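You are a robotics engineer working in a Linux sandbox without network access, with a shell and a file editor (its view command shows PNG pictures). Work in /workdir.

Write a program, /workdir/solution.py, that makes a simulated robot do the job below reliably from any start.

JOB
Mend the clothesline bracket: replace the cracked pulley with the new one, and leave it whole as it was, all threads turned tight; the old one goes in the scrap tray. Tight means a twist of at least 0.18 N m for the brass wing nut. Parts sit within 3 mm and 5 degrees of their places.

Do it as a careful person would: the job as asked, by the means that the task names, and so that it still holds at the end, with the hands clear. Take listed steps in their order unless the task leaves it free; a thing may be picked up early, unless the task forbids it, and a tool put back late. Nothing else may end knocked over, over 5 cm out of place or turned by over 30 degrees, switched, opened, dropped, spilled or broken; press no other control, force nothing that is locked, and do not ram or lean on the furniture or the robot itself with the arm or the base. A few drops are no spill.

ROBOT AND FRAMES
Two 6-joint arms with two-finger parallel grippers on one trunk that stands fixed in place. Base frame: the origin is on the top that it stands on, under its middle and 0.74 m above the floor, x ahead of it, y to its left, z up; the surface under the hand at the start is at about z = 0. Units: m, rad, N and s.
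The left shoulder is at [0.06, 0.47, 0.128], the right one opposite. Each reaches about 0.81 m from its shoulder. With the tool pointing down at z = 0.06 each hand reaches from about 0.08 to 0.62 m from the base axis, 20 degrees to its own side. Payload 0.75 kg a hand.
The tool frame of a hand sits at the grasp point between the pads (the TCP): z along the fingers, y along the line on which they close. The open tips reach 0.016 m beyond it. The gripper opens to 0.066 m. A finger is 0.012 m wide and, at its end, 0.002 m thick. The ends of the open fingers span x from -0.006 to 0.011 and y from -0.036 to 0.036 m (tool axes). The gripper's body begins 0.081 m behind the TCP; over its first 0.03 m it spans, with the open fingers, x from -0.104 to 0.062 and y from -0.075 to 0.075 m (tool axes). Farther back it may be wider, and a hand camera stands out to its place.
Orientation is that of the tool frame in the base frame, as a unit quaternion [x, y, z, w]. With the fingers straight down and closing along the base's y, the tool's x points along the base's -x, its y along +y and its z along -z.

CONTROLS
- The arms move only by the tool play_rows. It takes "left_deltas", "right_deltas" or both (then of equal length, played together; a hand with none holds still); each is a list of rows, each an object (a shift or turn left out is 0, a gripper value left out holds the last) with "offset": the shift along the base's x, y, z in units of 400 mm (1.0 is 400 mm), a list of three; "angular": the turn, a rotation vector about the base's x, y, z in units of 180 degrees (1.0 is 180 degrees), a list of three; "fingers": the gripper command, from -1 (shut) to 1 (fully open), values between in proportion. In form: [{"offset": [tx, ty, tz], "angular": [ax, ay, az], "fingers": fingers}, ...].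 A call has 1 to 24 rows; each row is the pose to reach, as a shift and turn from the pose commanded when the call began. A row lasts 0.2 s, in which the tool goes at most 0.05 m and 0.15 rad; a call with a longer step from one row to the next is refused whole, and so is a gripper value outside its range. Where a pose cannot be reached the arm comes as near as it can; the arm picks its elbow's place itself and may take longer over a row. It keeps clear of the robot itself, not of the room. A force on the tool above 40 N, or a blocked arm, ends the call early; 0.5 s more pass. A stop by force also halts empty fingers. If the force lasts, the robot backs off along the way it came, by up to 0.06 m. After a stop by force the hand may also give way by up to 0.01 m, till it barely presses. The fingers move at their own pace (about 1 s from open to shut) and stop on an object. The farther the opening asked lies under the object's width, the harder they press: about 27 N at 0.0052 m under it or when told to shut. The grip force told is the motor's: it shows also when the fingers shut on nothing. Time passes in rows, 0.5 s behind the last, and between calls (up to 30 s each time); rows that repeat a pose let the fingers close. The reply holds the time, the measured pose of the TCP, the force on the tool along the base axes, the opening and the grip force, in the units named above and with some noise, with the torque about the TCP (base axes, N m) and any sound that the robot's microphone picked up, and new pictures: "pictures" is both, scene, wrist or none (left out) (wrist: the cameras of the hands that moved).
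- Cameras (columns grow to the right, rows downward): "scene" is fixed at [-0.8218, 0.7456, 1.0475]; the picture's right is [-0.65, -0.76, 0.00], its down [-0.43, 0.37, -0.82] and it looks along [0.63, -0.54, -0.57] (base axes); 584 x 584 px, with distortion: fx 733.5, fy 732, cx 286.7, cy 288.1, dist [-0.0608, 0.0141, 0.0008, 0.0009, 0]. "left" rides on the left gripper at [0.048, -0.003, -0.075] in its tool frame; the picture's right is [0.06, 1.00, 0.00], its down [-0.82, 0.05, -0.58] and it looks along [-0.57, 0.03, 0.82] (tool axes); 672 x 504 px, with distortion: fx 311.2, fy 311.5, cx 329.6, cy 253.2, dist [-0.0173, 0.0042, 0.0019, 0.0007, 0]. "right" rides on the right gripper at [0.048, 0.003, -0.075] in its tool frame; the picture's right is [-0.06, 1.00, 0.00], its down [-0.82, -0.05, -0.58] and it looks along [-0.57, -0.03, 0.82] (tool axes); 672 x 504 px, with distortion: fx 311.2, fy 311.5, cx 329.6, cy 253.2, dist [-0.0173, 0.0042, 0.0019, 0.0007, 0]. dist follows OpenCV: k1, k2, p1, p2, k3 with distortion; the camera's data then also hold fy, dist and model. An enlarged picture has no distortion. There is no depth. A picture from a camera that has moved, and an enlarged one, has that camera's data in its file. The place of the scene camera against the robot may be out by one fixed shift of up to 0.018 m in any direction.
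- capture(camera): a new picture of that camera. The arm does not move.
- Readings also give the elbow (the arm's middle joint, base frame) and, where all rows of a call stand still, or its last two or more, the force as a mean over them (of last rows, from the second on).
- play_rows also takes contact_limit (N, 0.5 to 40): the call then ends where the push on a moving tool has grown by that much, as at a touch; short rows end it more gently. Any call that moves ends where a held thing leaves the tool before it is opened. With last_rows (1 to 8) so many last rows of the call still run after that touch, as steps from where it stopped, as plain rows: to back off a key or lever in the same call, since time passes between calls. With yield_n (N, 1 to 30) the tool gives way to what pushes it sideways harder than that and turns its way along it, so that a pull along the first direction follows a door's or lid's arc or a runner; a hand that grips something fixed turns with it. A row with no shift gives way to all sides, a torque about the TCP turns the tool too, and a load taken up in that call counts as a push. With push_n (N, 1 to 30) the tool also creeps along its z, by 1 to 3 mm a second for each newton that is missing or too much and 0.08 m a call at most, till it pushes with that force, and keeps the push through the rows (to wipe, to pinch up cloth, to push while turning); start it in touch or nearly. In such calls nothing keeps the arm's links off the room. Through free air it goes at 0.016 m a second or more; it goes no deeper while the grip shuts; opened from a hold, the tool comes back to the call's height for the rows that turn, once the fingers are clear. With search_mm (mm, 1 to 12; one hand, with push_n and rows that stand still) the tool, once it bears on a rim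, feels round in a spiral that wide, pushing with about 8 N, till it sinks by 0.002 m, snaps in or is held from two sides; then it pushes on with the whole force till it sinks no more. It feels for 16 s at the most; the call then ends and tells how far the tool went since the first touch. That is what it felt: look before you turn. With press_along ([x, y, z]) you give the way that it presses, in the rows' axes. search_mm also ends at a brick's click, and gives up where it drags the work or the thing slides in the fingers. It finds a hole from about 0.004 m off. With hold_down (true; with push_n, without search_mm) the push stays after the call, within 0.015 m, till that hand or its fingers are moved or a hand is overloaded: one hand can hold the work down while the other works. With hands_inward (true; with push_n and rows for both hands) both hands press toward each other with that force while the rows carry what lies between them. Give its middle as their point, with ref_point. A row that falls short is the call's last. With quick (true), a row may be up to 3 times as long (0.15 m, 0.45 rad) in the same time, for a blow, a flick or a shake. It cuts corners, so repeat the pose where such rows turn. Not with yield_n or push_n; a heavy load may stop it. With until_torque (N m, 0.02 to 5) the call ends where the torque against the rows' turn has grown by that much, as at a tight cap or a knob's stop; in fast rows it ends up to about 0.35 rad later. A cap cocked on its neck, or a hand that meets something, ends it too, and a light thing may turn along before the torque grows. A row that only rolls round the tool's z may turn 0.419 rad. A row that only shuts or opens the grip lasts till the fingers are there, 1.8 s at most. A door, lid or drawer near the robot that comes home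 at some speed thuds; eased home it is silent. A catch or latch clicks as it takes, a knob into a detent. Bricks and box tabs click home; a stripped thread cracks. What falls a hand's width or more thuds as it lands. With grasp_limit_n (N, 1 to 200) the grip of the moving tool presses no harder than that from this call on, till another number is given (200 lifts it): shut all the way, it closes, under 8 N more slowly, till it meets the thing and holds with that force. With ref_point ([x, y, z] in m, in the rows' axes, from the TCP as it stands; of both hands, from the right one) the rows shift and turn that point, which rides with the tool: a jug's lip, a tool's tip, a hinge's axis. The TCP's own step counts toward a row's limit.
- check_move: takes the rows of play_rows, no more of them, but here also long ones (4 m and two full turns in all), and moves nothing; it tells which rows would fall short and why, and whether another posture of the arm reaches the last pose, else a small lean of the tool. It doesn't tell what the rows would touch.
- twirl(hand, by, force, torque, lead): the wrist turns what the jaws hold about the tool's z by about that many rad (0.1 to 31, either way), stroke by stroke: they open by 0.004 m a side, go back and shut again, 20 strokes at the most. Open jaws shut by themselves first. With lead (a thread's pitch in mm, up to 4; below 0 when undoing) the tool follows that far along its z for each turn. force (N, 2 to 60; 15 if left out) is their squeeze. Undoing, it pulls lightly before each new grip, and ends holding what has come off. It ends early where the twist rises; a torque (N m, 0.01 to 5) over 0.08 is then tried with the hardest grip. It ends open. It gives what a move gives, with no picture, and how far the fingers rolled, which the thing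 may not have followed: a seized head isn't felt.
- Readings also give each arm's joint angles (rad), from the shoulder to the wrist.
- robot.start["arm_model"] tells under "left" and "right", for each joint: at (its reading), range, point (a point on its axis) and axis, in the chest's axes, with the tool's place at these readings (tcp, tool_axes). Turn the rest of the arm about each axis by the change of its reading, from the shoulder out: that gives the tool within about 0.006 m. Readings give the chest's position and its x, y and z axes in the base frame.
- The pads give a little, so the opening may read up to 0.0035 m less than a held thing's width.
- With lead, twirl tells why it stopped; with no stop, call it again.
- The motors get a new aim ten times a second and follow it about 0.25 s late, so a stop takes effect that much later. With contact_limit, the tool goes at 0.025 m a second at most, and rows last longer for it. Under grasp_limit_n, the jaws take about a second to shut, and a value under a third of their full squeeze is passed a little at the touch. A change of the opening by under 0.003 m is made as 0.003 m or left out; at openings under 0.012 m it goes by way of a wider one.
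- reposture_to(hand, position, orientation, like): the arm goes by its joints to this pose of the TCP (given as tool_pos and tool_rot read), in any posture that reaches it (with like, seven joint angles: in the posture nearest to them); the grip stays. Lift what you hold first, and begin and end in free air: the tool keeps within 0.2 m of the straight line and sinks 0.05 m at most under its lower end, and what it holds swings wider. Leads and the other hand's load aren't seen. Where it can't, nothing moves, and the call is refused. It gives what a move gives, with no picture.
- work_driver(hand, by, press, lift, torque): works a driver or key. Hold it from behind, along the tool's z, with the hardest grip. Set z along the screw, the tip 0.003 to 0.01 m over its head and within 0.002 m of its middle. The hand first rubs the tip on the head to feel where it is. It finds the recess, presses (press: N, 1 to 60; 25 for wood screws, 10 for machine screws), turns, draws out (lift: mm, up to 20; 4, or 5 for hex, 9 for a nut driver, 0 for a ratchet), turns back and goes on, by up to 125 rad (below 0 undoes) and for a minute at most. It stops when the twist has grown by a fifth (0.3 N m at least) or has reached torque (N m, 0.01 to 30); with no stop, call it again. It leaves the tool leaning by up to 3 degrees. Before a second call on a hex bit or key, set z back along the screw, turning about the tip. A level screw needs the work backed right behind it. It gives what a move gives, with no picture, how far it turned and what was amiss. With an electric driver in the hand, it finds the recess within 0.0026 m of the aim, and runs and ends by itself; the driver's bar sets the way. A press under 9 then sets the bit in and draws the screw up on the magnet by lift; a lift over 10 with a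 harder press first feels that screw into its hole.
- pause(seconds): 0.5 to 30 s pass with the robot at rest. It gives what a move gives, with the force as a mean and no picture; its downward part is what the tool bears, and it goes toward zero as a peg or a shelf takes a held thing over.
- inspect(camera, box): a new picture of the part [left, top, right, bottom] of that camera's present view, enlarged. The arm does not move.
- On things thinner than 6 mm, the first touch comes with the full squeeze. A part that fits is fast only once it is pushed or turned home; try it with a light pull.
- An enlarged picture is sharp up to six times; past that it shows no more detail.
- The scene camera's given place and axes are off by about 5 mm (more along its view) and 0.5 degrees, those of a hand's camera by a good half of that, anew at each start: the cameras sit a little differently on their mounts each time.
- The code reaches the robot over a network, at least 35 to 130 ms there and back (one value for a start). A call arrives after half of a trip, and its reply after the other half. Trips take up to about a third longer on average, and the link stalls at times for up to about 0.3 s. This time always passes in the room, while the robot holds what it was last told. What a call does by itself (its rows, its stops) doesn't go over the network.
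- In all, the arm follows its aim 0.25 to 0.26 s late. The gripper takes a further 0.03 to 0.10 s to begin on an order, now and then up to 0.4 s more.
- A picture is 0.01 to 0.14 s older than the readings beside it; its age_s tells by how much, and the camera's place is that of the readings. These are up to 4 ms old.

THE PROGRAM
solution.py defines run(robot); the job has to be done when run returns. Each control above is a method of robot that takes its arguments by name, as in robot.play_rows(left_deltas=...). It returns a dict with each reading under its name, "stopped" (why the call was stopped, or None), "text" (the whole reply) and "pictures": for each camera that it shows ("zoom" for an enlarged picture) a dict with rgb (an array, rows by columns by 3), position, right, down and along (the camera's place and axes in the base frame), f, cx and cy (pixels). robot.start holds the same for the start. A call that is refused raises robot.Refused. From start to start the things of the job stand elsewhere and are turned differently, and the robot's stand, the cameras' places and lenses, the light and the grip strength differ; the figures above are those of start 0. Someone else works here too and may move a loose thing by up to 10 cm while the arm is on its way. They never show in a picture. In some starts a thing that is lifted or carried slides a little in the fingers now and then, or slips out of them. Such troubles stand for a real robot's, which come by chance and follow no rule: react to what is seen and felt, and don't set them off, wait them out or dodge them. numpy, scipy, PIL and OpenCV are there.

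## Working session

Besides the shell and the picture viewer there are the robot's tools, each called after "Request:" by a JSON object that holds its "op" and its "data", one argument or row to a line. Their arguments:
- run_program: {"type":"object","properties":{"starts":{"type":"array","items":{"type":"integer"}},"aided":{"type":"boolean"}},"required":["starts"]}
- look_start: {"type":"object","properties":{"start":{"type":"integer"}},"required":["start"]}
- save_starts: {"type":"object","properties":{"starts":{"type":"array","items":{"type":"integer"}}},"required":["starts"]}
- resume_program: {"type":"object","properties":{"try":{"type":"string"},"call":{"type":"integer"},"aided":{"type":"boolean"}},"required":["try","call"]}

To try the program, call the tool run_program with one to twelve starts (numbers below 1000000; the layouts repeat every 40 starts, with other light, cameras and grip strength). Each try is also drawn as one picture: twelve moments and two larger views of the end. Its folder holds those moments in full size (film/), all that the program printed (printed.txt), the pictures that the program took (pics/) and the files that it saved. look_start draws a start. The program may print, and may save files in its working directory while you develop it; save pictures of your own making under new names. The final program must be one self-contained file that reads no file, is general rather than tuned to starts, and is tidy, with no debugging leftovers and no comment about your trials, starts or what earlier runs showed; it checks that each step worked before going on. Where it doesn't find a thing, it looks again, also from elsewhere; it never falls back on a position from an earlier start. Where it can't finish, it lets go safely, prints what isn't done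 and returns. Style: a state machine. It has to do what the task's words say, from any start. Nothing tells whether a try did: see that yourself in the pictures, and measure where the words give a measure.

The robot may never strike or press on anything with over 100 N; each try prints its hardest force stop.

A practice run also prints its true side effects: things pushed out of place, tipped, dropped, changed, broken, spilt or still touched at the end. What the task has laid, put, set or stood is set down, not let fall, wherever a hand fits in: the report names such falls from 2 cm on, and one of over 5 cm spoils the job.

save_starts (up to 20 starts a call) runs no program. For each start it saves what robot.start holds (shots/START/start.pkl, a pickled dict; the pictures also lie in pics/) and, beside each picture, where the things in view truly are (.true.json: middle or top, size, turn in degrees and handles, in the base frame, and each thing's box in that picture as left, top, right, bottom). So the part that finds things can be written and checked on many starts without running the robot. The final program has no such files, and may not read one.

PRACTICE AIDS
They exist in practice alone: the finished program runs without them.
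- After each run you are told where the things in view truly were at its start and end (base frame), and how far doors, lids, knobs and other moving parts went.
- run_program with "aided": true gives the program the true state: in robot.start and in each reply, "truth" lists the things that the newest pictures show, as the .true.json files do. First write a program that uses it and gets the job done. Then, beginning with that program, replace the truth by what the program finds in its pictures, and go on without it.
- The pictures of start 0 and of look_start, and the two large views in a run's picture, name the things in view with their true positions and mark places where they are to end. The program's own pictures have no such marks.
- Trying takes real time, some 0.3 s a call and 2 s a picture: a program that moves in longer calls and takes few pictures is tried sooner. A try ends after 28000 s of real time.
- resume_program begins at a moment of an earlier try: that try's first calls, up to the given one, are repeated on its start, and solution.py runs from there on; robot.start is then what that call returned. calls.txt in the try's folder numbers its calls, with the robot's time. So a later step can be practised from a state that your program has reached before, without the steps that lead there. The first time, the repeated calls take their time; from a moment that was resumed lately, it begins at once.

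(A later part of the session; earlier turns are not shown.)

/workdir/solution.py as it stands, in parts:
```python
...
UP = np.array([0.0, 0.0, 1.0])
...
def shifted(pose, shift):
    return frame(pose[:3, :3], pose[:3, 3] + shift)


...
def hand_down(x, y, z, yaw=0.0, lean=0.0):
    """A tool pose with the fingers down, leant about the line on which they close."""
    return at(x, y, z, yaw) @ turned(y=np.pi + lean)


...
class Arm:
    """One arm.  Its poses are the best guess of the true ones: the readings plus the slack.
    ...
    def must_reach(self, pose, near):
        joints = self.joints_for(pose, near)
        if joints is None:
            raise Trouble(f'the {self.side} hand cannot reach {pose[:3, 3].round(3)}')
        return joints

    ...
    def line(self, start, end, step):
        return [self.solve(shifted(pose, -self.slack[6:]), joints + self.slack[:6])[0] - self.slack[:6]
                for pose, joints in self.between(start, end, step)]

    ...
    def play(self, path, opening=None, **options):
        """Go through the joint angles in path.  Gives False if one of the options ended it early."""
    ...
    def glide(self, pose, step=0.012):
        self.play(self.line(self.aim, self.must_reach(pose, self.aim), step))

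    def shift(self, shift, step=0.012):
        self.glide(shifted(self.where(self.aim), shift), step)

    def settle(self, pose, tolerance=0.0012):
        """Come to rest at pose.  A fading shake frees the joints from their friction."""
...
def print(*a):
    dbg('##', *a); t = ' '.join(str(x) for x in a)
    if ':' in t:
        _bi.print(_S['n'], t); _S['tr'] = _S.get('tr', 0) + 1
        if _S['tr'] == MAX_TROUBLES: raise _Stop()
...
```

View /workdir/runs/023_start1/film.png

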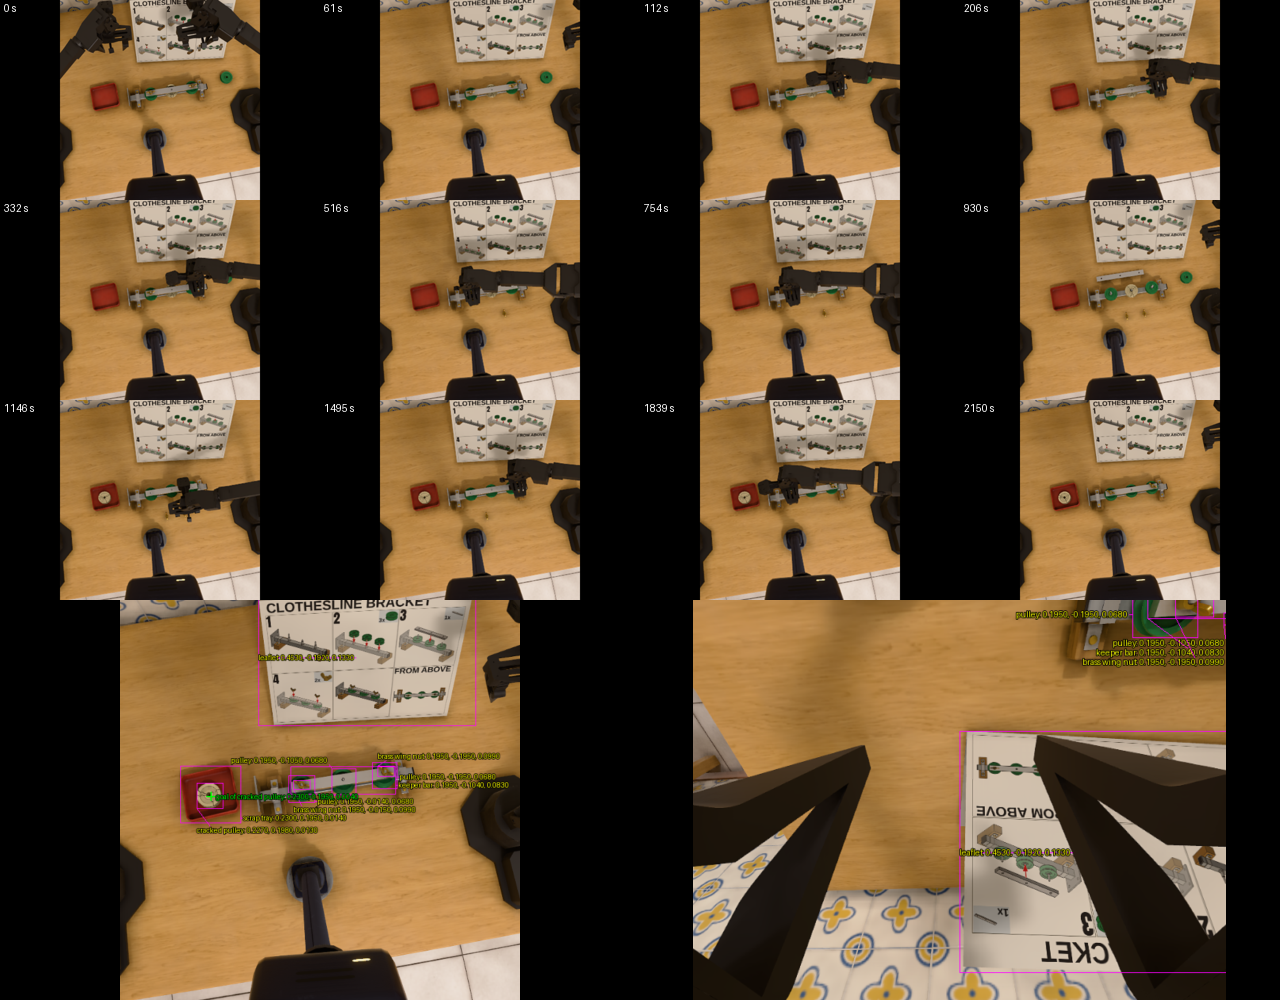

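```bash
cd /workdir; grep '##' runs/023_start1/dbg.txt; awk '/## mount new/{p=1} p' runs/023_start1/dbg.txt | grep -v 'check:' | cut -c1-200 | head -105
```

```text
  36   49.1 ## unscrew wing nut
 196  395.5 ## unscrew wing nut
 399  867.9 ## lay_aside keeper bar
 404  873.0 ## lay_aside keeper bar
 433  919.5 ## scrap cracked pulley
 504 1019.1 ## mount new pulley
 542 1074.6 ## mount keeper bar
 574 1136.0 ## start_nut wing nut
 606 1214.1 ## tighten wing nut
 736 1528.4 ## start_nut wing nut
 779 1647.5 ## tighten wing nut
 964 2131.4 ## inspect 
 989 2149.7 ## Done: the bracket is mended.
 504 1019.1 ## mount new pulley
 510 1019.1  plan put right 0.26 [194.9, -100.1, 78.0] y91 t0.0 [0. 0. 1.] 0.1s
 511 1019.1  plan put right 0.25 [194.9, -103.2, 77.0] y91 t15.0 [0. 0. 1.] 0.1s
 511 1019.1  plan transfer right 0.53 [234.8, -377.0, 19.0] y178 t0.0 [0. 0. 1.] 0.6s
 512 1019.1   route left [[232, 200, 77], [250, 400, 300], [250, 400, 300]] 0.3s
 514 1023.5   route right [[251, -400, 300], [235, -377, 94], [235, -377, 94]] 0.2s
 516 1025.7    align right False ['0.00/0', '0.00/0'] [0.0, 0.0, 0.0] [0.0, 0.0, 0.0]
 516 1025.7   follow new pulley True ['0.94/106'] [235.6, -374.0, 1.0] y-5 t0.4 d [3.1, 2.9, 1.0] tool [3.6, 1.2, 108.1] TRUE [233.0, -379.0, 9.0] y146 t0 err [2.6, 5.0, 1.0]
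 518 1033.5    settle 2 [237.8, -374.3, 46.0] y175 t0.4 [-0.5, 0.2, 1.3] F [0.0, -0.2, 0.3]
 519 1033.5    align right False ['0.00/0'] [0.0, 0.0, 0.0] [0.0, 0.0, 0.0]
 519 1033.5   follow new pulley True ['0.99/139'] [236.3, -374.6, 1.0] y-4 t0.6 d [0.7, -0.7, 0.1] tool [1.0, -1.1, 46.4] TRUE [233.0, -379.0, 9.0] y146 t0 err [3.4, 4.3, 1.0]
 520 1037.6    settle 1 [238.7, -375.0, 20.0] y176 t0.6 [-0.9, 0.1, 0.5] F [1.6, 0.9, -0.7]
 521 1037.6    align right False ['0.00/0'] [0.0, 0.0, 0.0] [0.0, 0.0, 0.0]
 521 1037.6   follow new pulley True ['1.00/155'] [236.9, -374.9, 1.3] y-4 t0.6 d [0.5, -0.2, 0.3] tool [0.9, -0.5, 19.5] TRUE [233.0, -379.0, 9.0] y146 t0 err [3.9, 4.1, 1.3]
 523 1041.4    shift [0.0, 0.0, 50.0] -> [-1.2, -0.8, 44.9] F [-1.0, 1.6, -3.8] w 0.0549
 524 1041.4   hold new pulley True ['0.86/144'] [0.8, -0.1, 19.6] y179 t0.6 w 0.0549 at [235.4, -374.8, 46.3] y-4 t0.3 TRUE [232.0, -379.0, 54.0] y145 t0 err [3.4, 4.1, 1.3]
 525 1041.4  plan put right 0.26 [194.9, -98.9, 78.6] y90 t0.6 [0. 0. 1.] 0.1s
 526 1041.4   route right [[238, -375, 180], [195, -99, 180], [195, -99, 136]] 0.7s
 530 1048.3    align right False ['1.00/40', '1.00/40'] [0.0, 0.0, 0.0] [0.0, 0.0, 0.0]
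 530 1048.3   hold new pulley True ['0.87/124'] [0.7, -0.0, 19.5] y180 t0.3 w 0.0549 at [201.6, -98.8, 115.8] y-91 t0.5 TRUE [203.0, -104.0, 125.0] y59 t2 err [-1.3, 5.3, -0.2]
 533 1059.3    settle 3 [194.8, -98.5, 112.5] y91 t0.3 [-0.1, -1.1, -2.2] F [1.2, 2.9, -1.6]
 534 1059.3    align right True ['1.00/62'] [3.6, -0.7, 2.0] [-0.2, -0.5, 0.4]
 534 1059.3   hold new pulley True ['0.86/128'] [0.7, -0.0, 19.5] y180 t0.3 w 0.0549 at [196.0, -93.9, 92.8] y-89 t0.4 TRUE [196.0, -103.0, 100.0] y60 t1 err [-0.1, 9.1, 1.8]
 536 1066.6    settle 2 [194.7, -98.4, 112.5] y91 t0.3 [-0.5, -0.1, 0.5] F [0.3, 2.8, -0.3]
 537 1066.6    align right True ['1.00/59'] [-0.2, -0.1, -0.2] [0.1, 0.1, 0.0]
 537 1066.6   hold new pulley True ['0.86/127'] [0.8, -0.0, 19.5] y-180 t0.5 w 0.0549 at [194.9, -96.4, 93.5] y-89 t0.1 TRUE [195.0, -105.0, 101.0] y60 t2 err [-0.1, 8.6, 1.5]
 538 1071.3    play right 2 {'push_n': 8, 'search_mm': 5} [194.6, -105.1, 77.4] F [-0.9, -1.4, -0.3] Tz -0.03 w 0.0549 ['the right tool went since the first touch: [0.0001, -0.0002, -0.0172]', 'stoppe
 539 1071.3    align right True ['1.00/90'] [0.6, 1.5, -1.9] [-0.1, 0.9, 0.6]
 539 1071.3   hold new pulley True ['0.89/148'] [0.7, -0.0, 19.4] y-180 t0.4 w 0.0549 at [193.4, -94.8, 58.8] y-89 t0.4 TRUE [195.0, -104.0, 68.0] y60 t1 err [-1.7, 9.1, -0.2]
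 541 1074.6    shift [0.0, 0.0, 55.0] -> [-0.3, -1.9, 46.4] F [-1.3, -0.1, -4.5] w 0.0658
 542 1074.6    align right True ['1.00/74'] [0.7, -0.6, 0.1] [-0.1, -0.0, 0.1]
 542 1074.6   follow new pulley True ['1.00/128'] [193.0, -95.6, 58.6] y-89 t0.2 d [0.3, 1.0, -0.3] tool [2.2, -0.9, 66.5] TRUE [195.0, -105.0, 68.0] y60 t0 err [-2.1, 9.4, -0.4]
 542 1074.6 ## mount keeper bar
 544 1074.6  plan put right 2.75 [194.5, -100.0, 96.0] y91 t0.0 [0. 0. 1.] 0.1s
 544 1074.6  plan transfer right 0.59 [292.3, -69.0, 17.7] y91 t0.7 [0. 0. 1.] 0.1s
 545 1074.6   route right [[193, -97, 150], [292, -69, 150], [292, -69, 93]] 0.5s
 549 1079.8    align right True ['0.96/89'] [-0.6, 0.6, -2.5] [0.3, 0.5, -0.5]
 549 1079.8   follow keeper bar True ['1.00/191'] [290.9, -64.5, -3.2] y91 t1.0 d [-1.3, 2.0, -2.9] tool [-0.5, -0.5, 95.1] TRUE [293.0, -72.0, 5.0] y-90 t0 err [-2.1, 7.6, -3.2]
 552 1091.4    settle 3 [290.9, -66.5, 32.8] y91 t1.0 [-0.1, -2.3, -0.6] F [-0.7, -2.8, -1.4]
 553 1091.4    align right False ['1.00/6'] [0.0, 0.0, 0.0] [0.0, 0.0, 0.0]
 553 1091.4   follow keeper bar True ['1.00/237'] [291.5, -64.3, -4.5] y91 t1.2 d [0.7, 0.2, -1.2] tool [3.6, 0.3, 36.8] TRUE [293.0, -72.0, 5.0] y-90 t0 err [-1.5, 7.9, -4.5]
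 556 1102.3    settle 3 [291.6, -66.2, 13.6] y91 t1.2 [-0.6, 1.5, -0.1] F [0.9, 3.1, -0.6]
 557 1102.3    align right False ['0.00/0'] [0.0, 0.0, 0.0] [0.0, 0.0, 0.0]
 557 1102.3   follow keeper bar True ['1.00/261'] [291.3, -64.2, -4.8] y91 t1.3 d [-0.2, 0.0, -0.3] tool [-0.8, -0.2, 18.4] TRUE [293.0, -72.0, 5.0] y-90 t0 err [-1.6, 7.9, -4.8]
 559 1106.6    shift [0.0, 0.0, 50.0] -> [-2.1, -3.2, 38.7] F [-0.8, 0.4, -6.1] w 0.0238
 560 1106.6   hold keeper bar True ['1.00/259'] [-0.3, -0.1, 18.5] y-0 t0.7 w 0.0238 at [289.0, -68.4, 34.0] y91 t2.0 TRUE [291.0, -76.0, 44.0] y-90 t1 err [-2.0, 7.8, -5.0]
 561 1106.6  plan put right 2.50 [194.6, -97.1, 96.5] y91 t0.7 [0. 0. 1.] 0.1s
 562 1106.6   route right [[291, -65, 150], [195, -97, 151], [195, -97, 151]] 0.5s
 565 1110.3    align right True ['0.95/57'] [-1.1, -1.8, 2.4] [-0.1, -0.5, -0.4]
 565 1110.3   hold keeper bar True ['0.96/249'] [-0.2, -0.1, 18.5] y0 t0.7 w 0.0235 at [197.7, -94.8, 133.0] y90 t0.3 TRUE [199.0, -103.0, 137.0] y-91 t1 err [-1.4, 8.2, 1.0]
 568 1121.6    settle 3 [194.0, -97.3, 128.0] y91 t0.7 [0.3, -0.3, -0.0] F [0.9, 1.6, -0.6]
 569 1121.6    align right True ['0.99/79'] [-0.9, 0.1, 0.1] [0.1, -0.5, -0.0]
 569 1121.6   hold keeper bar True ['1.00/260'] [-0.3, -0.1, 18.5] y0 t0.7 w 0.0235 at [193.9, -97.9, 109.5] y90 t0.4 TRUE [196.0, -105.0, 114.0] y-90 t1 err [-2.1, 7.0, 0.5]
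 570 1132.6    play right 2 {'push_n': 8, 'search_mm': 5} [194.2, -104.0, 94.9] F [-0.3, -1.4, -0.9] Tz -0.01 w 0.0235 ['the right tool went since the first touch: [-0.0019, -0.0026, -0.0241]', 'stopp
 571 1132.6    align right True ['0.89/90'] [-0.5, 0.6, -0.0] [0.0, -0.3, -0.1]
 571 1132.6   hold keeper bar True ['0.88/232'] [-0.7, -0.1, 18.2] y-0 t1.4 w 0.0235 at [192.2, -98.2, 78.6] y90 t0.5 TRUE [195.0, -104.0, 83.0] y-90 t1 err [-2.9, 5.8, 0.6]
 573 1136.0    shift [0.0, 0.0, 55.0] -> [-0.2, 0.4, 46.3] F [-0.3, 0.0, -3.0] w 0.0496
 574 1136.0    align right True ['0.93/120'] [-0.4, -0.8, 0.6] [-0.1, -0.2, -0.1]
 574 1136.0   follow keeper bar True ['0.94/181'] [192.1, -98.1, 79.5] y90 t0.2 d [0.8, 1.7, 1.1] tool [0.2, -1.7, 64.4] TRUE [195.0, -104.0, 83.0] y-90 t0 err [-2.9, 5.9, 1.5]
 574 1136.0 ## start_nut wing nut
 576 1136.0  plan put right 1.26 [192.7, -190.9, 107.5] y90 t0.0 [0. 0. 1.] 0.0s
 576 1136.0  plan transfer right 0.11 [99.0, -145.4, 19.9] y-178 t0.5 [0. 0. 1.] 0.1s
 577 1136.0   route right [[192, -100, 152], [99, -145, 150], [99, -145, 95]] 0.6s
 580 1142.0    align right True ['0.80/156'] [-0.5, 2.2, 0.7] [0.2, 0.4, 0.4]
 580 1142.0   follow wing nut True ['0.85/64'] [92.1, -144.9, -0.1] y-178 t0.4 d [-4.5, 0.8, -0.5] tool [4.6, 0.3, 104.0] TRUE [97.0, -150.0, 11.0] y1 t0 err [-4.8, 5.1, -0.6]
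 583 1153.3    settle 3 [94.6, -144.8, 48.4] y-178 t0.4 [-0.8, -1.9, -1.2] F [-0.6, -1.3, -1.2]
 584 1153.3    align right False ['0.64/56', '0.65/57'] [0.0, 0.0, 0.0] [0.0, 0.0, 0.0]
 584 1153.3   follow wing nut True ['0.88/90'] [92.8, -144.6, 1.5] y-179 t0.3 d [0.6, 0.3, 1.6] tool [0.6, 2.2, 46.1] TRUE [97.0, -150.0, 11.0] y1 t0 err [-4.2, 5.4, 1.0]
 587 1164.5    settle 3 [95.2, -144.6, 21.0] y-179 t0.3 [0.1, 0.2, -0.1] F [0.1, 3.4, -1.7]
 588 1164.5    align right False ['0.45/15'] [0.0, 0.0, 0.0] [0.0, 0.0, 0.0]
 588 1164.5   follow wing nut True ['0.92/115'] [93.1, -144.7, 1.6] y-179 t0.6 d [0.4, -0.1, 0.0] tool [2.1, -0.4, 19.5] TRUE [97.0, -150.0, 11.0] y1 t0 err [-3.8, 5.4, 1.1]
 590 1169.0    shift [0.0, 0.0, 50.0] -> [-0.7, -3.0, 45.1] F [-0.7, 0.5, -4.6] w 0.0132
 591 1169.0   hold wing nut True ['0.94/115'] [1.3, -0.1, 19.9] y0 t0.2 w 0.0132 at [92.6, -147.7, 46.3] y-179 t1.0 TRUE [97.0, -152.0, 55.0] y1 t1 err [-4.3, 4.5, 1.8]
 592 1169.0  plan strokes right 3.91 [195.2, -188.3, 107.5] y-180 t0.0 [0. 0. 1.] 0.2s
 593 1169.0   route right [[95, -144, 150], [193, -187, 152], [193, -187, 152]] 0.7s
 596 1175.1    align right True ['0.93/281'] [0.5, -1.5, -2.8] [0.0, 0.5, -0.2]
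 596 1175.1   hold wing nut True ['0.91/112'] [1.2, -0.1, 20.1] y-0 t0.1 w 0.0132 at [193.0, -186.8, 128.2] y-90 t2.6 TRUE [195.0, -193.0, 139.0] y90 t2 err [-1.7, 6.5, -0.3]
 599 1186.0    settle 3 [192.2, -187.2, 129.6] y-90 t0.1 [-0.5, -0.1, -0.8] F [0.0, 1.8, 0.9]
 600 1186.0    align right True ['0.90/270'] [-0.2, 0.1, -0.2] [0.0, -0.0, 0.0]
 600 1186.0   hold wing nut True ['0.88/108'] [1.3, -0.1, 19.9] y-0 t0.2 w 0.0132 at [193.1, -189.5, 109.0] y-90 t0.6 TRUE [195.0, -196.0, 120.0] y90 t1 err [-1.9, 6.6, -0.5]
 601 1205.5    play right 2 {'push_n': 5, 'search_mm': 5} [195.1, -191.1, 111.6] F [-1.5, 2.4, 7.2] Tz 0.03 w 0.0132 ['the right tool went since the first touch: [0.0001, 0.0007, -0.0013]']
 602 1205.5    align right True ['0.87/271'] [0.1, 0.3, 0.1] [0.0, -0.1, 0.1]
 602 1205.5   hold wing nut True ['0.90/112'] [1.8, -0.0, 18.7] y1 t0.2 w 0.0132 at [193.1, -188.4, 93.4] y-90 t0.7 TRUE [195.0, -195.0, 105.0] y89 t0 err [-1.7, 6.6, -1.1]
 603 1211.1    play right 22 {'push_n': 3} [195.1, -196.2, 111.2] F [-3.4, -2.1, 4.7] Tz 0.09 w 0.0132 
 603 1211.1    twist -3.14 Tz 0.09 F [-3.4, -2.1, 4.7] w 0.0132 j7 2.74
 605 1214.1    shift [0.0, 0.0, 55.0] -> [-0.5, -1.7, 47.8] F [-0.1, 0.0, -3.0] w 0.0501
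 606 1214.1    align right True ['0.96/163'] [0.2, -2.5, 0.8] [0.5, -0.0, -0.4]
 606 1214.1   follow wing nut True ['0.97/91'] [193.2, -188.2, 93.5] y90 t1.0 d [1.7, 1.6, 0.7] tool [7.0, -1.8, 65.9] TRUE [195.0, -195.0, 104.0] y-90 t0 err [-1.6, 6.8, 0.0]
 606 1214.1 ## tighten wing nut
 607 1214.1  plan strokes right 3.91 [194.8, -188.1, 107.5] y-180 t0.0 [0. 0. 1.] 0.3s
 608 1214.1   route right [[194, -191, 167], [195, -188, 182], [195, -188, 182]] 0.2s
 610 1219.0    align right True ['0.93/372'] [0.9, 1.2, 0.1] [-0.5, 0.6, 0.0]
 610 1219.0   follow wing nut True ['0.74/60'] [195.0, -188.1, 89.7] y90 t1.4 d [1.8, 0.0, -3.8] tool [-0.3, 4.7, 84.7] TRUE [195.0, -195.0, 104.0] y-90 t0 err [-0.2, 6.9, -3.8]
 614 1231.8    settle 3 [195.0, -186.9, 135.2] y-90 t0.0 [0.3, 0.3, -0.4] F [0.9, 0.7, 0.5]
 615 1231.8    align right True ['0.93/379'] [-1.0, 0.7, -0.1] [0.1, -0.2, 0.1]
 615 1231.8   follow wing nut True ['0.93/97'] [193.2, -188.1, 93.7] y91 t0.4 d [-1.8, -0.0, 4.0] tool [0.0, 2.3, 41.0] TRUE [195.0, -195.0, 104.0] y-90 t0 err [-1.7, 6.9, 0.2]
 618 1242.6    settle 3 [193.2, -186.9, 113.2] y-89 t0.0 [0.5, -0.3, 0.4] F [0.5, -0.2, -0.7]
 619 1242.6    align right True ['0.89/377'] [-0.3, 0.6, -0.1] [0.0, -0.1, 0.1]
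 619 1242.6   follow wing nut True ['1.00/122'] [193.2, -188.4, 94.0] y90 t0.8 d [-0.0, -0.4, 0.3] tool [0.5, 1.5, 19.6] TRUE [195.0, -195.0, 104.0] y-90 t0 err [-1.7, 6.6, 0.5]
 621 1251.2    play right 22 {'until_torque': 0.1} [195.2, -195.3, 112.1] F [-1.8, -4.7, -0.2] Tz 0.1 w 0.0132 
 621 1251.2    twist -3.15 Tz 0.1 F [-1.8, -4.7, -0.2] w 0.0132 j7 2.74
 626 1265.0    settle 3 [191.6, -188.9, 113.0] y-89 t0.0 [0.3, -1.0, -1.8] F [-1.0, -0.9, -1.2]
 627 1265.0    align right True ['0.91/380'] [0.1, 0.0, -0.1] [0.0, -0.0, 0.0]
 627 1265.0   follow wing nut True ['1.00/119'] [193.2, -188.4, 93.4] y-89 t0.7 d [1.6, 1.6, -0.2] tool [-1.9, -0.1, 18.1] TRUE [195.0, -195.0, 104.0] y90 t0 err [-1.7, 6.6, -0.2]
 628 1268.9    settle 1 [193.2, -187.2, 112.9] y-89 t0.0 [0.3, 0.4, 0.4] F [-0.2, 0.4, -1.2]
```

```bash
cd /workdir; echo TIGHT; grep -B22 '## start_nut' runs/023_start1/dbg.txt | tail -21 | cut -c1-170; echo S3; grep -B14 -A3 'left the tool' runs/023_start3/dbg.txt | grep -v '##' | cut -c1-190 | head -40; echo ...;  grep -E 'twist|follow' runs/023_start3/dbg.txt | cut -c1-150 | sed -n '20,50p'
```

```text
TIGHT
 719 1508.4    align right True ['0.90/383'] [-0.2, 0.1, -0.3] [0.0, 0.0, -0.0]
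 719 1508.4   follow wing nut True ['0.85/120'] [193.2, -188.3, 88.1] y-88 t0.5 d [1.4, 0.6, -0.2] tool [-1.5, 0.2, 18.9] TRUE [195.0, -195.0, 99.0] y91 t0 err [-1.7, 6.8
 720 1512.3    settle 1 [193.2, -187.1, 107.6] y-88 t0.0 [-0.2, -0.4, -0.7] F [-0.5, -0.5, -1.3]
 721 1512.3    align right True ['0.87/377'] [0.0, -0.1, 0.1] [-0.0, -0.0, 0.0]
 721 1512.3   follow wing nut True ['0.84/121'] [193.1, -188.5, 88.4] y-88 t0.6 d [-0.1, -0.2, 0.3] tool [0.8, 1.3, 18.6] TRUE [195.0, -195.0, 99.0] y91 t0 err [-1.8, 6.6
 723 1517.3    play right 22 {'until_torque': 0.1} [196.0, -192.5, 106.4] F [0.3, 0.8, 0.7] Tz -0.17 w 0.0126 ['stopped in row 6 (right hand): the torque grew by the amou
 723 1517.3    twist -3.17 Tz -0.17 F [0.3, 0.8, 0.7] w 0.0126 j7 0.35
 724 1518.1    twist -0.06 Tz 0.31 F [0.5, -1.0, 1.2] w 0.0126 j7 0.39
 725 1519.0    twist -0.06 Tz 0.24 F [0.8, -2.2, -0.2] w 0.0126 j7 0.45
 726 1519.8    twist -0.06 Tz 0.31 F [0.0, -3.9, -0.4] w 0.0126 j7 0.51
 727 1520.5    twist -0.06 Tz 0.36 F [-0.4, -3.5, 0.5] w 0.0126 j7 0.57
 728 1521.3    twist -0.06 Tz 0.35 F [0.0, -2.5, 0.3] w 0.0129 j7 0.64
 729 1522.1    twist -0.06 Tz 0.35 F [0.1, -3.6, 0.7] w 0.0129 j7 0.69
 730 1522.9    twist -0.06 Tz 0.43 F [-0.6, -3.5, 0.9] w 0.0132 j7 0.75
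 731 1523.7    twist -0.06 Tz 0.43 F [0.6, -3.6, -0.6] w 0.0132 j7 0.81
 732 1524.5    twist -0.06 Tz 0.5 F [0.9, -2.3, 0.1] w 0.0132 j7 0.87
 733 1525.4    twist -0.06 Tz 0.56 F [1.0, -4.0, -0.9] w 0.0132 j7 0.92
 735 1528.4    shift [0.0, 0.0, 55.0] -> [0.5, -0.2, 48.4] F [0.1, -0.3, -2.7] w 0.0501
 736 1528.4    align right True ['0.94/279'] [0.8, -1.5, -0.1] [0.2, 0.1, -0.1]
 736 1528.4   follow wing nut True ['0.77/68'] [193.7, -188.1, 86.2] y-130 t0.6 d [0.9, 0.8, -2.4] tool [0.7, 2.0, 69.8] TRUE [195.0, -195.0, 99.0] y49 t0 err [-1.2, 7.0,
 736 1528.4 ## start_nut wing nut
S3
 156  311.2    shift [0.0, 0.0, 10.0] -> [0.2, 0.9, 1.6] F [1.0, -5.1, -15.9] w 0.0133
 157  312.0    shift [-0.0, -0.0, -10.0] -> [0.1, 0.1, 0.2] F [0.0, -1.7, 2.8] w 0.0133
 160  319.2    settle 1 [150.7, 144.2, 113.7] y88 t0.0 [-0.1, 1.0, 0.5] F [0.1, -0.8, -1.1]
 161  319.2    align left True ['0.95/347'] [0.1, -0.1, 0.2] [-0.0, 0.0, -0.0]
 161  319.2   follow wing nut True ['0.99/112'] [151.7, 145.6, 94.2] y-93 t0.2 d [0.9, 0.2, -0.1] tool [-1.1, 1.1, 19.9] TRUE [155.0, 145.0, 105.0] y87 t0 err [-3.4, 0.6, -0.3]
 163  326.3    twist 3.17 Tz -0.09 F [-0.4, 1.3, 0.1] w 0.0133 j7 2.84
 164  327.1    shift [0.0, 0.0, 10.0] -> [-0.3, 0.0, 4.0] F [0.1, -2.1, -2.8] w 0.0133
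 165  327.9    shift [-0.0, -0.0, -10.0] -> [0.8, -1.3, -2.4] F [-0.3, -0.7, 1.5] w 0.0133
 168  335.0    settle 1 [150.1, 144.5, 116.6] y88 t0.0 [-0.7, -0.6, -0.0] F [-0.1, -1.4, -1.1]
 169  335.0    align left True ['0.96/350'] [-0.0, 0.0, -0.0] [0.0, 0.0, -0.0]
 169  335.0   follow wing nut True ['0.97/109'] [151.7, 145.6, 94.2] y88 t0.4 d [1.6, -0.1, -2.8] tool [0.1, 1.9, 22.1] TRUE [155.0, 145.0, 105.0] y-92 t0 err [-3.3, 0.6, -0.3]
 170  338.8    settle 1 [151.7, 144.4, 113.7] y88 t0.0 [0.3, 0.3, -0.4] F [-0.9, -0.9, -0.8]
 171  338.8    align left True ['0.96/347'] [0.1, 0.0, -0.1] [0.0, -0.0, -0.0]
 171  338.8   follow wing nut True ['0.99/113'] [151.6, 145.6, 94.2] y88 t0.3 d [-0.0, -0.0, -0.0] tool [-0.8, -0.3, 19.2] TRUE [155.0, 145.0, 105.0] y-92 t0 err [-3.4, 0.6, -0.3]
 173  344.2    play left 22 {} [138.6, 137.9, 113.4] F [-0.6, 0.7, 0.4] Tz 0.08 w 0.0 ['stopped in row 13 (left hand): the held thing left the tool; the commanded pose is now the measured on
 175  347.2    shift [0.0, 0.0, 50.0] -> [-0.1, -0.1, 43.5] F [-0.8, 0.3, -2.2] w 0.0299
 177  348.2  plan strokes left 2.96 [153.8, 145.8, 107.5] y180 t0.0 [0. 0. 1.] 0.3s
 178  348.2   route left [[141, 145, 166], [154, 146, 182], [154, 146, 182]] 0.1s
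 180  350.1    align left True ['0.95/289'] [1.3, -0.1, 0.0] [0.1, 0.3, 0.3]
 180  350.1   follow wing nut True ['1.00/79'] [152.5, 145.3, 91.2] y90 t0.7 d [1.0, -0.2, -3.0] tool [-1.0, -1.3, 86.1] TRUE [155.0, 145.0, 105.0] y-90 t0 err [-2.6, 0.2, -3.3]
 184  362.8    settle 3 [152.5, 144.1, 136.7] y90 t0.0 [-0.6, 0.5, 0.2] F [-0.6, 1.0, -1.8]
 185  362.8    align left True ['0.94/323'] [-1.0, 0.2, 0.2] [0.0, -0.2, -0.2]
 185  362.8   follow wing nut True ['0.96/90'] [151.2, 144.9, 93.0] y90 t0.3 d [-1.2, -0.4, 1.9] tool [-2.3, -1.2, 44.0] TRUE [155.0, 145.0, 105.0] y-90 t0 err [-3.7, -0.1, -1.5]
 186  367.0    settle 1 [151.2, 143.7, 112.5] y90 t0.0 [-0.2, 0.7, -0.5] F [0.0, -1.2, -2.0]
 187  367.0    align left True ['0.96/354'] [-0.6, -0.2, 0.1] [-0.0, -0.1, -0.0]
 187  367.0   follow wing nut True ['0.97/110'] [151.2, 145.6, 94.5] y90 t0.3 d [0.1, 0.8, 1.4] tool [-0.8, 0.5, 17.7] TRUE [155.0, 145.0, 105.0] y-90 t0 err [-3.8, 0.6, -0.0]
 188  370.9    settle 1 [151.2, 144.4, 114.0] y90 t0.0 [0.1, -0.7, 0.2] F [1.1, -1.0, -1.2]
 189  370.9    align left True ['0.96/349'] [0.1, 0.0, -0.0] [-0.0, 0.0, 0.0]
 189  370.9   follow wing nut True ['0.96/109'] [151.2, 145.5, 94.3] y90 t0.2 d [0.0, -0.1, -0.2] tool [0.4, -0.5, 19.8] TRUE [155.0, 145.0, 105.0] y-90 t0 err [-3.8, 0.5, -0.2]
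 191  376.6    play left 22 {} [139.0, 137.0, 114.5] F [0.5, -0.1, -0.5] Tz 0.02 w 0.0 ['stopped in row 13 (left hand): the held thing left the tool; the commanded pose is now the measured o
 193  379.9    shift [0.0, 0.0, 50.0] -> [1.5, -8.9, 42.8] F [0.2, -1.0, -3.0] w 0.0299
 195  380.9  plan strokes left 2.96 [153.4, 145.6, 107.5] y-180 t0.0 [0. 0. 1.] 0.3s
--
 375  774.4    align right True ['0.97/197'] [0.1, 0.1, -0.1] [0.0, -0.0, 0.0]
 375  774.4   follow wing nut True ['1.00/111'] [150.7, -31.3, 94.4] y67 t0.4 d [-0.0, 0.0, 0.1] tool [1.0, -2.6, 19.9] TRUE [155.0, -35.0, 105.0] y67 t0 err [-4.3, 3.7, -0.1]
 377  782.0    twist 3.22 Tz -0.1 F [-0.9, 2.6, 1.5] w 0.0126 j7 -0.23
 378  782.9    shift [0.0, 0.0, 10.0] -> [-0.6, -3.1, 4.0] F [-1.4, -5.3, -2.3] w 0.0126
 379  783.7    shift [-0.0, -0.0, -10.0] -> [0.7, 3.8, -0.3] F [-0.5, 1.3, 1.8] w 0.0126
 383  794.3    settle 2 [150.0, -31.9, 119.9] y86 t0.0 [-0.5, 0.5, -0.1] F [0.7, 2.3, -2.0]
 384  794.3    align right True ['0.98/191'] [-0.0, 0.1, 0.1] [0.0, 0.0, -0.0]
...
 116  225.8   follow wing nut True ['0.99/111'] [151.6, 145.7, 91.7] y89 t0.2 d [0.6, 0.7, -0.3] tool [0.3, 0.3, 20.6] TRUE [155.0, 145.0, 102.0] y-91
 118  232.9    twist 3.14 Tz -0.11 F [0.2, -1.9, 0.2] w 0.0133 j7 2.84
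 124  241.6   follow wing nut True ['0.92/104'] [151.6, 145.6, 92.1] y-93 t0.3 d [1.0, 0.4, -0.1] tool [-0.3, 1.1, 18.7] TRUE [155.0, 145.0, 103.0] y8
 126  248.9    twist 3.18 Tz -0.14 F [-0.5, 0.0, -2.8] w 0.0133 j7 2.85
 133  261.0   follow wing nut True ['0.99/111'] [151.6, 145.6, 92.5] y89 t0.3 d [1.7, 0.4, -0.5] tool [-0.2, 2.5, 19.5] TRUE [155.0, 145.0, 103.0] y-9
 135  264.8   follow wing nut True ['0.95/107'] [151.6, 145.6, 92.6] y88 t0.2 d [0.0, 0.0, 0.1] tool [-1.0, -0.6, 19.1] TRUE [155.0, 145.0, 103.0] y-9
 137  271.9    twist 3.16 Tz -0.11 F [-0.8, 0.7, 0.6] w 0.0133 j7 2.85
 143  280.6   follow wing nut True ['0.99/111'] [151.6, 145.7, 93.2] y-92 t0.3 d [-0.2, 0.1, -0.2] tool [-0.1, -0.2, 19.6] TRUE [155.0, 145.0, 104.0] 
 145  287.6    twist 3.16 Tz -0.11 F [0.0, -2.6, -1.6] w 0.0133 j7 2.85
 153  303.1   follow wing nut True ['0.98/110'] [151.6, 145.5, 93.5] y88 t0.2 d [0.7, 0.4, -0.6] tool [0.2, 0.2, 20.0] TRUE [155.0, 145.0, 104.0] y-92
 155  310.4    twist 3.16 Tz -0.1 F [0.9, -1.5, -0.3] w 0.0133 j7 2.85
 161  319.2   follow wing nut True ['0.99/112'] [151.7, 145.6, 94.2] y-93 t0.2 d [0.9, 0.2, -0.1] tool [-1.1, 1.1, 19.9] TRUE [155.0, 145.0, 105.0] y8
 163  326.3    twist 3.17 Tz -0.09 F [-0.4, 1.3, 0.1] w 0.0133 j7 2.84
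 169  335.0   follow wing nut True ['0.97/109'] [151.7, 145.6, 94.2] y88 t0.4 d [1.6, -0.1, -2.8] tool [0.1, 1.9, 22.1] TRUE [155.0, 145.0, 105.0] y-9
 171  338.8   follow wing nut True ['0.99/113'] [151.6, 145.6, 94.2] y88 t0.3 d [-0.0, -0.0, -0.0] tool [-0.8, -0.3, 19.2] TRUE [155.0, 145.0, 105.0] 
 180  350.1   follow wing nut True ['1.00/79'] [152.5, 145.3, 91.2] y90 t0.7 d [1.0, -0.2, -3.0] tool [-1.0, -1.3, 86.1] TRUE [155.0, 145.0, 105.0] y-
 185  362.8   follow wing nut True ['0.96/90'] [151.2, 144.9, 93.0] y90 t0.3 d [-1.2, -0.4, 1.9] tool [-2.3, -1.2, 44.0] TRUE [155.0, 145.0, 105.0] y-
 187  367.0   follow wing nut True ['0.97/110'] [151.2, 145.6, 94.5] y90 t0.3 d [0.1, 0.8, 1.4] tool [-0.8, 0.5, 17.7] TRUE [155.0, 145.0, 105.0] y-90
 189  370.9   follow wing nut True ['0.96/109'] [151.2, 145.5, 94.3] y90 t0.2 d [0.0, -0.1, -0.2] tool [0.4, -0.5, 19.8] TRUE [155.0, 145.0, 105.0] y-
 198  382.7   follow wing nut True ['0.99/79'] [152.0, 145.3, 91.5] y90 t0.8 d [1.0, -0.2, -2.8] tool [-1.2, -1.5, 84.0] TRUE [155.0, 145.0, 105.0] y-
 202  392.2   follow wing nut True ['1.00/96'] [150.7, 144.7, 93.0] y90 t0.4 d [-1.2, -0.5, 1.5] tool [-0.5, -2.1, 43.9] TRUE [155.0, 145.0, 105.0] y-
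 204  396.5   follow wing nut True ['0.99/112'] [150.8, 145.3, 94.1] y91 t0.1 d [0.2, 0.6, 1.2] tool [-1.2, 0.1, 18.5] TRUE [155.0, 145.0, 105.0] y-90
 206  403.6    twist 3.14 Tz -0.07 F [-0.6, 2.0, -0.9] w 0.0133 j7 2.85
 222  435.1   follow wing nut True ['0.92/81'] [256.3, 106.0, 0.1] y-0 t0.5 d [4.4, 1.5, -2.4] tool [2.3, 5.0, 63.5] TRUE [260.0, 106.0, 11.0] y180 t0
 229  447.7   follow wing nut True ['0.92/77'] [150.8, -31.6, 86.8] y-90 t0.5 d [0.5, 0.5, -1.2] tool [3.4, 7.6, 88.2] TRUE [155.0, -35.0, 99.0] y90 t
 234  460.5   follow wing nut True ['0.83/93'] [150.2, -31.5, 88.5] y-90 t0.7 d [-0.7, -0.1, 1.7] tool [2.0, -2.5, 42.5] TRUE [155.0, -35.0, 99.0] y90
 237  468.0   follow wing nut True ['0.80/107'] [150.4, -31.2, 88.9] y-90 t0.8 d [0.2, 0.2, 0.4] tool [2.6, -1.7, 19.2] TRUE [155.0, -35.0, 99.0] y90 
 241  478.9   follow wing nut True ['0.89/99'] [150.4, -30.9, 89.1] y-90 t0.4 d [-0.0, 0.2, 0.2] tool [1.7, -1.5, 18.7] TRUE [155.0, -35.0, 99.0] y90 
 243  486.0    twist 3.14 Tz -0.09 F [-2.4, -4.5, 0.7] w 0.0133 j7 -0.24
 249  495.0   follow wing nut True ['0.97/108'] [150.5, -31.0, 89.7] y88 t0.4 d [2.4, 1.5, -0.6] tool [1.4, -0.2, 20.6] TRUE [155.0, -35.0, 99.0] y-93
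 252  502.4   follow wing nut True ['0.94/103'] [150.5, -31.1, 89.3] y88 t0.3 d [-0.1, -0.2, -0.4] tool [0.7, -1.4, 20.4] TRUE [155.0, -35.0, 99.0] y-
```

```bash
cd /workdir; echo S12; awk '/## lay_aside/{p=1} p' runs/023_start12/dbg.txt | grep -v 'check:' | cut -c1-200 | head -48;  tail -12 runs/023_start12/dbg.txt | cut -c1-250; echo S0; grep -B8 -A1 '## start_nut:' runs/023_start0/dbg.txt | cut -c1-200
```

```text
S12
 368  790.3 ## lay_aside keeper bar
 369  790.3  plan transfer right 3.06 [295.3, -96.3, 96.0] y-91 t0.0 [0. 0. 1.] 0.0s
 370  790.3   route right [[197, -67, 120], [295, -96, 171], [295, -96, 171]] 0.4s
 373  795.6    align right True ['0.98/43'] [-4.0, -1.1, -1.7] [-0.1, 0.8, -0.1]
 373  795.6   follow keeper bar True ['0.90/160'] [294.9, -89.4, 81.0] y89 t0.8 d [-0.2, 9.4, 3.0] tool [-11.0, -1.9, 88.3] TRUE [294.0, -104.0, 83.0] y-90 t0 err [0.9, 14.6, 3.0]
 373  795.6 ## lay_aside keeper bar
 374  795.6  plan transfer right 1.95 [295.0, -87.3, 99.0] y-91 t0.8 [0. 0. 1.] 0.0s
 375  795.6   route right [[296, -100, 169], [295, -87, 174], [295, -87, 174]] 0.1s
 377  797.4    align right True ['0.96/43'] [0.2, 0.1, 0.2] [-0.2, 0.0, 0.1]
 377  797.4   follow keeper bar True ['0.79/153'] [295.3, -67.7, 81.3] y90 t0.6 d [0.4, 21.7, 0.3] tool [-17.7, -0.1, 93.1] TRUE [294.0, -104.0, 83.0] y-90 t0 err [1.3, 36.2, 3.3]
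 377  797.4 ## lay_aside keeper bar
 378  797.4  plan transfer right 1.59 [295.3, -65.6, 99.3] y-90 t0.6 [0. 0. 1.] 0.0s
 379  797.4   route right [[295, -87, 174], [295, -66, 174], [295, -66, 174]] 0.1s
 381  799.1    align right True ['0.98/49'] [1.0, 0.4, 0.5] [-0.3, -0.1, 0.2]
 381  799.1   follow keeper bar True ['0.69/132'] [295.5, -49.0, 81.2] y90 t0.6 d [0.2, 18.8, -0.1] tool [-14.2, -0.4, 93.8] TRUE [294.0, -104.0, 83.0] y-90 t0 err [1.5, 55.0, 3.2]
 381  799.1 ## lay_aside keeper bar
 382  799.1  plan transfer right 0.90 [295.5, -46.9, 99.2] y-90 t0.6 [0. 0. 1.] 0.1s
 383  799.1   route right [[295, -65, 175], [296, -47, 174], [296, -47, 174]] 0.1s
 385  800.9    align right True ['0.96/52'] [0.8, 0.6, 0.5] [-0.2, -0.1, 0.2]
 385  800.9   follow keeper bar True ['0.68/131'] [295.5, -28.7, 81.3] y90 t0.6 d [0.0, 20.3, 0.1] tool [-16.1, 0.2, 93.6] TRUE [294.0, -104.0, 83.0] y-90 t0 err [1.6, 75.3, 3.3]
 385  800.9 ## lay_aside keeper bar
 387  800.9  plan transfer right 2.10 [295.6, -26.6, 99.3] y-90 t0.6 [0. 0. 1.] 0.1s
 388  800.9   route right [[295, -46, 175], [296, -27, 174], [296, -27, 174]] 0.1s
 390  802.7    align right True ['0.95/61'] [1.0, 0.3, 0.6] [-0.2, -0.2, 0.1]
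 390  802.7   follow keeper bar False ['0.63/111', '0.63/111'] [295.5, -28.7, 81.3] y90 t0.6 d [0.0, 0.0, 0.0] tool [4.7, -0.2, 93.1] TRUE [294.0, -104.0, 83.0] y-90 t0 err [1.5, 75.2, 3.3]
 390  802.7 ## lay_aside: the keeper bar is not where it was
 392  806.1 ## find keeper bar
 394  806.1   route right [[295, -26, 175], [240, -84, 184], [240, -84, 184]] 0.1s
 396  809.0    align right False ['0.51/50', '0.51/50'] [0.0, 0.0, 0.0] [0.0, 0.0, 0.0]
 396  809.0   follow keeper bar True ['0.74/187'] [297.4, -66.4, 82.1] y90 t0.6 d [1.9, -37.7, 0.8] tool [-7.6, -28.7, 109.8] TRUE [294.0, -104.0, 83.0] y-90 t0 err [3.3, 37.6, 4.1]
 396  809.0 ## scrap cracked pulley
 405  809.0  plan put none 0.1s
 405  809.0  plan put none 0.1s
 405  809.0  plan put none 0.1s
 405  809.0  plan put none 0.1s
 406  809.0  plan put left 2.57 [338.2, 204.0, 20.2] y-177 t30.0 [0. 0. 1.] 0.2s
 406  809.0  plan put none 0.1s
 407  809.0  plan put left 2.13 [326.3, 203.4, 22.5] y-177 t30.0 [0. 0. 1.] 0.2s
 407  809.0  plan transfer left 1.82 [295.2, -90.9, 75.2] y-91 t30.0 [0. 0. 1.] 1.4s
 408  809.0   route right [[240, -84, 184], [250, -400, 300], [250, -400, 300]] 0.2s
 410  815.6   route left [[252, 404, 306], [295, -91, 150], [295, -91, 150]] 0.3s
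 412  820.3    align left True ['0.99/100'] [-1.9, 2.4, -9.1] [-0.0, -1.0, 0.1]
 412  820.3   follow cracked pulley True ['0.95/56'] [295.3, -99.0, 56.1] y89 t0.0 d [0.1, -0.5, -2.9] tool [-22.9, -0.2, 78.7] TRUE [295.0, -105.0, 68.0] y-90 t0 err [0.3, 6.0, -2.9]
 415  831.8    settle 3 [295.4, -91.1, 98.3] y-91 t30.0 [-0.1, -0.4, -2.1] F [-1.9, 3.3, -2.2]
 416  831.8    align left True ['0.98/92'] [1.3, 0.6, 0.0] [-0.3, -0.2, 0.1]
 416  831.8   follow cracked pulley True ['0.95/73'] [295.6, -99.5, 56.1] y89 t0.1 d [-0.1, -0.5, 0.0] tool [-10.6, 0.6, 40.1] TRUE [295.0, -105.0, 68.0] y-90 t0 err [0.5, 5.5, -2.9]
 419  843.1    settle 3 [295.7, -91.6, 72.3] y-91 t29.9 [-0.3, -0.5, 1.0] F [0.3, 0.2, -0.3]
 420  843.1    align left True ['0.96/55'] [0.9, 0.3, -0.7] [0.0, -0.1, -0.0]
 516  996.2    align right True ['0.99/153'] [-1.5, -2.5, 0.8] [0.3, -0.6, -0.6]
 516  996.2   follow keeper bar True ['0.84/49'] [296.4, -87.5, 53.5] y90 t0.8 d [-1.0, -21.0, -28.6] tool [-17.7, -7.2, 121.7] TRUE [180.0, -18.0, 23.0] y-150 t10 err [116.4, -69.4, 35.5]
 516  996.2 ## mount keeper bar
 516  996.2  plan transfer none 0.0s
 516  996.2 ## mount: no hand can get at the keeper bar
 518  998.9 ## mount keeper bar
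 518  998.9  plan transfer none 0.0s
 518  998.9 ## mount: no hand can get at the keeper bar
 520 1001.0 ## mount keeper bar
 520 1001.0  plan transfer none 0.0s
 520 1001.0 ## mount: no hand can get at the keeper bar
 520 1001.0 bracket [295.8, -98.6, 0.0] y89 t0.0 [array([ 0.0276,  0.0053, -0.006 , -0.0638,  0.0002,  0.0155, -0.0002, -0.0005,  0.0009]), array([-0.0555,  0.0229, -0.053 ,  0.0956,  0.0811, -0.0277,  0.0003,  0.0005,  0.0005])]
S0
 583 1167.0   hold wing nut True ['0.74/79'] [8.1, 0.1, 16.6] y25 t31.0 w 0.0124 at [200.9, -186.6, 110.3] y-90 t1.3 TRUE [197.0, -193.0, 120.0] y89 t4 err [3.7, 6.3, 0.8]
 584 1171.0    settle 1 [199.8, -191.0, 127.9] y-68 t31.0 [-0.2, 0.5, 0.1] F [-0.7, -1.4, -0.3]
 585 1171.0    align right True ['0.94/191'] [0.1, 0.2, 0.3] [-0.0, -0.1, -0.0]
 585 1171.0   hold wing nut True ['0.73/78'] [8.0, 0.1, 17.0] y25 t31.2 w 0.0124 at [198.6, -188.2, 110.0] y-90 t0.1 TRUE [195.0, -194.0, 120.0] y89 t3 err [3.6, 5.8, 0.5]
 586 1179.8    play right 2 {'push_n': 5, 'search_mm': 5} [197.1, -197.7, 117.1] F [-0.7, -1.2, 0.9] Tz -0.05 w 0.0124 ['the right tool went since the first touch: [-0.0019, -0.0026, -0.0081]', 'stopp
 587 1179.8    align right True ['0.87/167'] [-0.9, -0.6, -0.0] [-0.2, 0.1, 0.1]
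 587 1179.8   hold wing nut True ['0.75/80'] [8.2, 0.2, 16.9] y26 t35.0 w 0.0124 at [198.9, -190.3, 95.0] y-89 t3.3 TRUE [195.0, -195.0, 105.0] y88 t0 err [3.6, 5.2, 0.5]
 588 1179.8    REFUSED play_rows row 6 steps farther than a row can; nothing moved
 588 1179.8 ## start_nut: row 6 steps farther than a row can; nothing moved
 590 1182.8    shift [0.0, 0.0, 30.0] -> [-2.7, -0.8, 23.6] F [-0.7, -0.3, -4.0] w 0.0124
--
 790 1620.0    align left True ['0.98/161'] [0.2, 0.1, -0.3] [-0.1, -0.1, 0.0]
 790 1620.0   hold wing nut True ['0.94/110'] [2.7, 0.1, 19.4] y-180 t0.6 w 0.0132 at [196.4, -9.0, 109.1] y91 t0.2 TRUE [199.0, -14.0, 118.0] y-90 t1 err [-2.6, 4.9, 1.6]
 791 1638.6    play left 2 {'push_n': 5, 'search_mm': 5} [201.5, -21.9, 117.0] F [1.2, -8.9, 7.5] Tz 0.01 w 0.0132 ['the left tool went since the first touch: [0.0052, -0.0024, -0.003]']
 792 1638.6    align left True ['0.98/149'] [-0.1, -0.4, 0.3] [-0.0, 0.1, 0.1]
 792 1638.6   hold wing nut True ['0.71/85'] [0.5, -0.0, 18.5] y-175 t10.3 w 0.0132 at [202.7, -12.0, 101.6] y86 t8.1 TRUE [205.0, -19.0, 111.0] y-95 t7 err [-2.3, 5.5, 1.0]
 793 1645.7    play left 2 {'push_n': 5, 'search_mm': 5} [207.3, -25.6, 105.1] F [-0.3, 3.0, -0.2] Tz 0.01 w 0.0132 ['the left tool went since the first touch: [0.006, -0.0036, -0.0118]', 'stopped in 
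 794 1645.7    align left True ['0.96/142'] [0.2, -0.5, -0.4] [0.2, 0.2, 0.1]
 794 1645.7   hold wing nut False ['0.61/71', '0.38/51', '0.62/72', '0.41/58', '0.32/28'] [0.5, -0.0, 18.5] y-175 t10.3 w 0.0132 at [209.4, -15.3, 89.6] y87 t8.4 TRUE [211.0, -23.0, 99.0] y-95 t6 err 
 794 1645.7 ## start_nut: the wing nut does not show in the fingers
 795 1647.8    shift [0.0, 0.0, 30.0] -> [-0.3, 0.9, 20.4] F [0.0, 0.5, -2.5] w 0.0132
```

```bash
cd /workdir/dev; cat > exp_a.py <<'EOF'

def run(robot):
    np.set_printoptions(precision=1, suppress=True, linewidth=200)
    log = open('dbg.txt', 'w')
    def P(*a): print(*a, file=log, flush=True)
    arms = [Arm(robot, 'left'), Arm(robot, 'right')]
    home = lambda a: hand_down(0.25, 0.4 * a.outward, 0.3)
    for a in arms: a.play(a.line(a.aim, a.must_reach(home(a), None), 0.04), 0.02)
    for a in arms:
        for (x, y, yaw) in ((0.195, -0.015, 1.57), (0.195, 0.195, 0)):
            pose = hand_down(x, y * a.outward, 0.15, yaw * a.outward)
            a.play(a.line(a.aim, a.must_reach(shifted(pose, UP * 0.1), None), 0.04))
            goal = a.must_reach(pose, a.aim)
            down = a.must_reach(shifted(pose, -0.01 * UP), goal) - goal
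            P(a.side, x, y, 'down mrad', down * 1e3)
            a.glide(pose)
            e = lambda: (a.pose[:3, 3] - pose[:3, 3]) * 1e3
            # dither then slow descent
            a.settle(pose); P(' settled', e(), 'aim-j', (a.aim - a.joints) * 1e3)
            for k in range(5):
                a.shift(-0.003 * UP); P('   down', e(), 'aim-j', (a.aim - a.joints) * 1e3)
            # same-side approach
            sign = np.sign(down); lead = np.zeros(6)
            for k in range(4):
                back = goal + lead - sign * 0.03 - down * 0.5
                a.play([back] * 2 + [back + (goal + lead - back) * s for s in (0.3, 0.6, 0.85, 1)])
                P(' same side', e(), 'lead', lead * 1e3, 'err', (goal - a.joints) * 1e3)
                lead = lead + goal - a.joints
            for k in range(5):
                a.play([a.aim + down * 0.3]); P('   down', e(), 'aim-j', (a.aim - a.joints) * 1e3)
            for k in range(2):
                back = goal + lead - sign * 0.03 - down * 0.5
                a.play([back] * 2 + [back + (goal + lead - back) * s for s in (0.3, 0.6, 0.85, 1)])
                P(' same side', e()); 
                if k: a.play([a.aim] * 2, push_n=5, press_along=[0, 0, -1]); P('   press', e())
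                else: a.play([a.aim + down * s for s in (0.3, 0.6)]); P('   6 mm', e())
            a.settle(pose); P(' settled', e()); a.play([a.aim] * 2, push_n=5, press_along=[0, 0, -1]); P('   press', e())
            a.shift(0.1 * UP, 0.03)
        a.play(a.line(a.aim, a.must_reach(home(a), None), 0.04))
EOF
cat src/[0-3]*.py exp_a.py > ../solution.py
```

```text
(no output)
```

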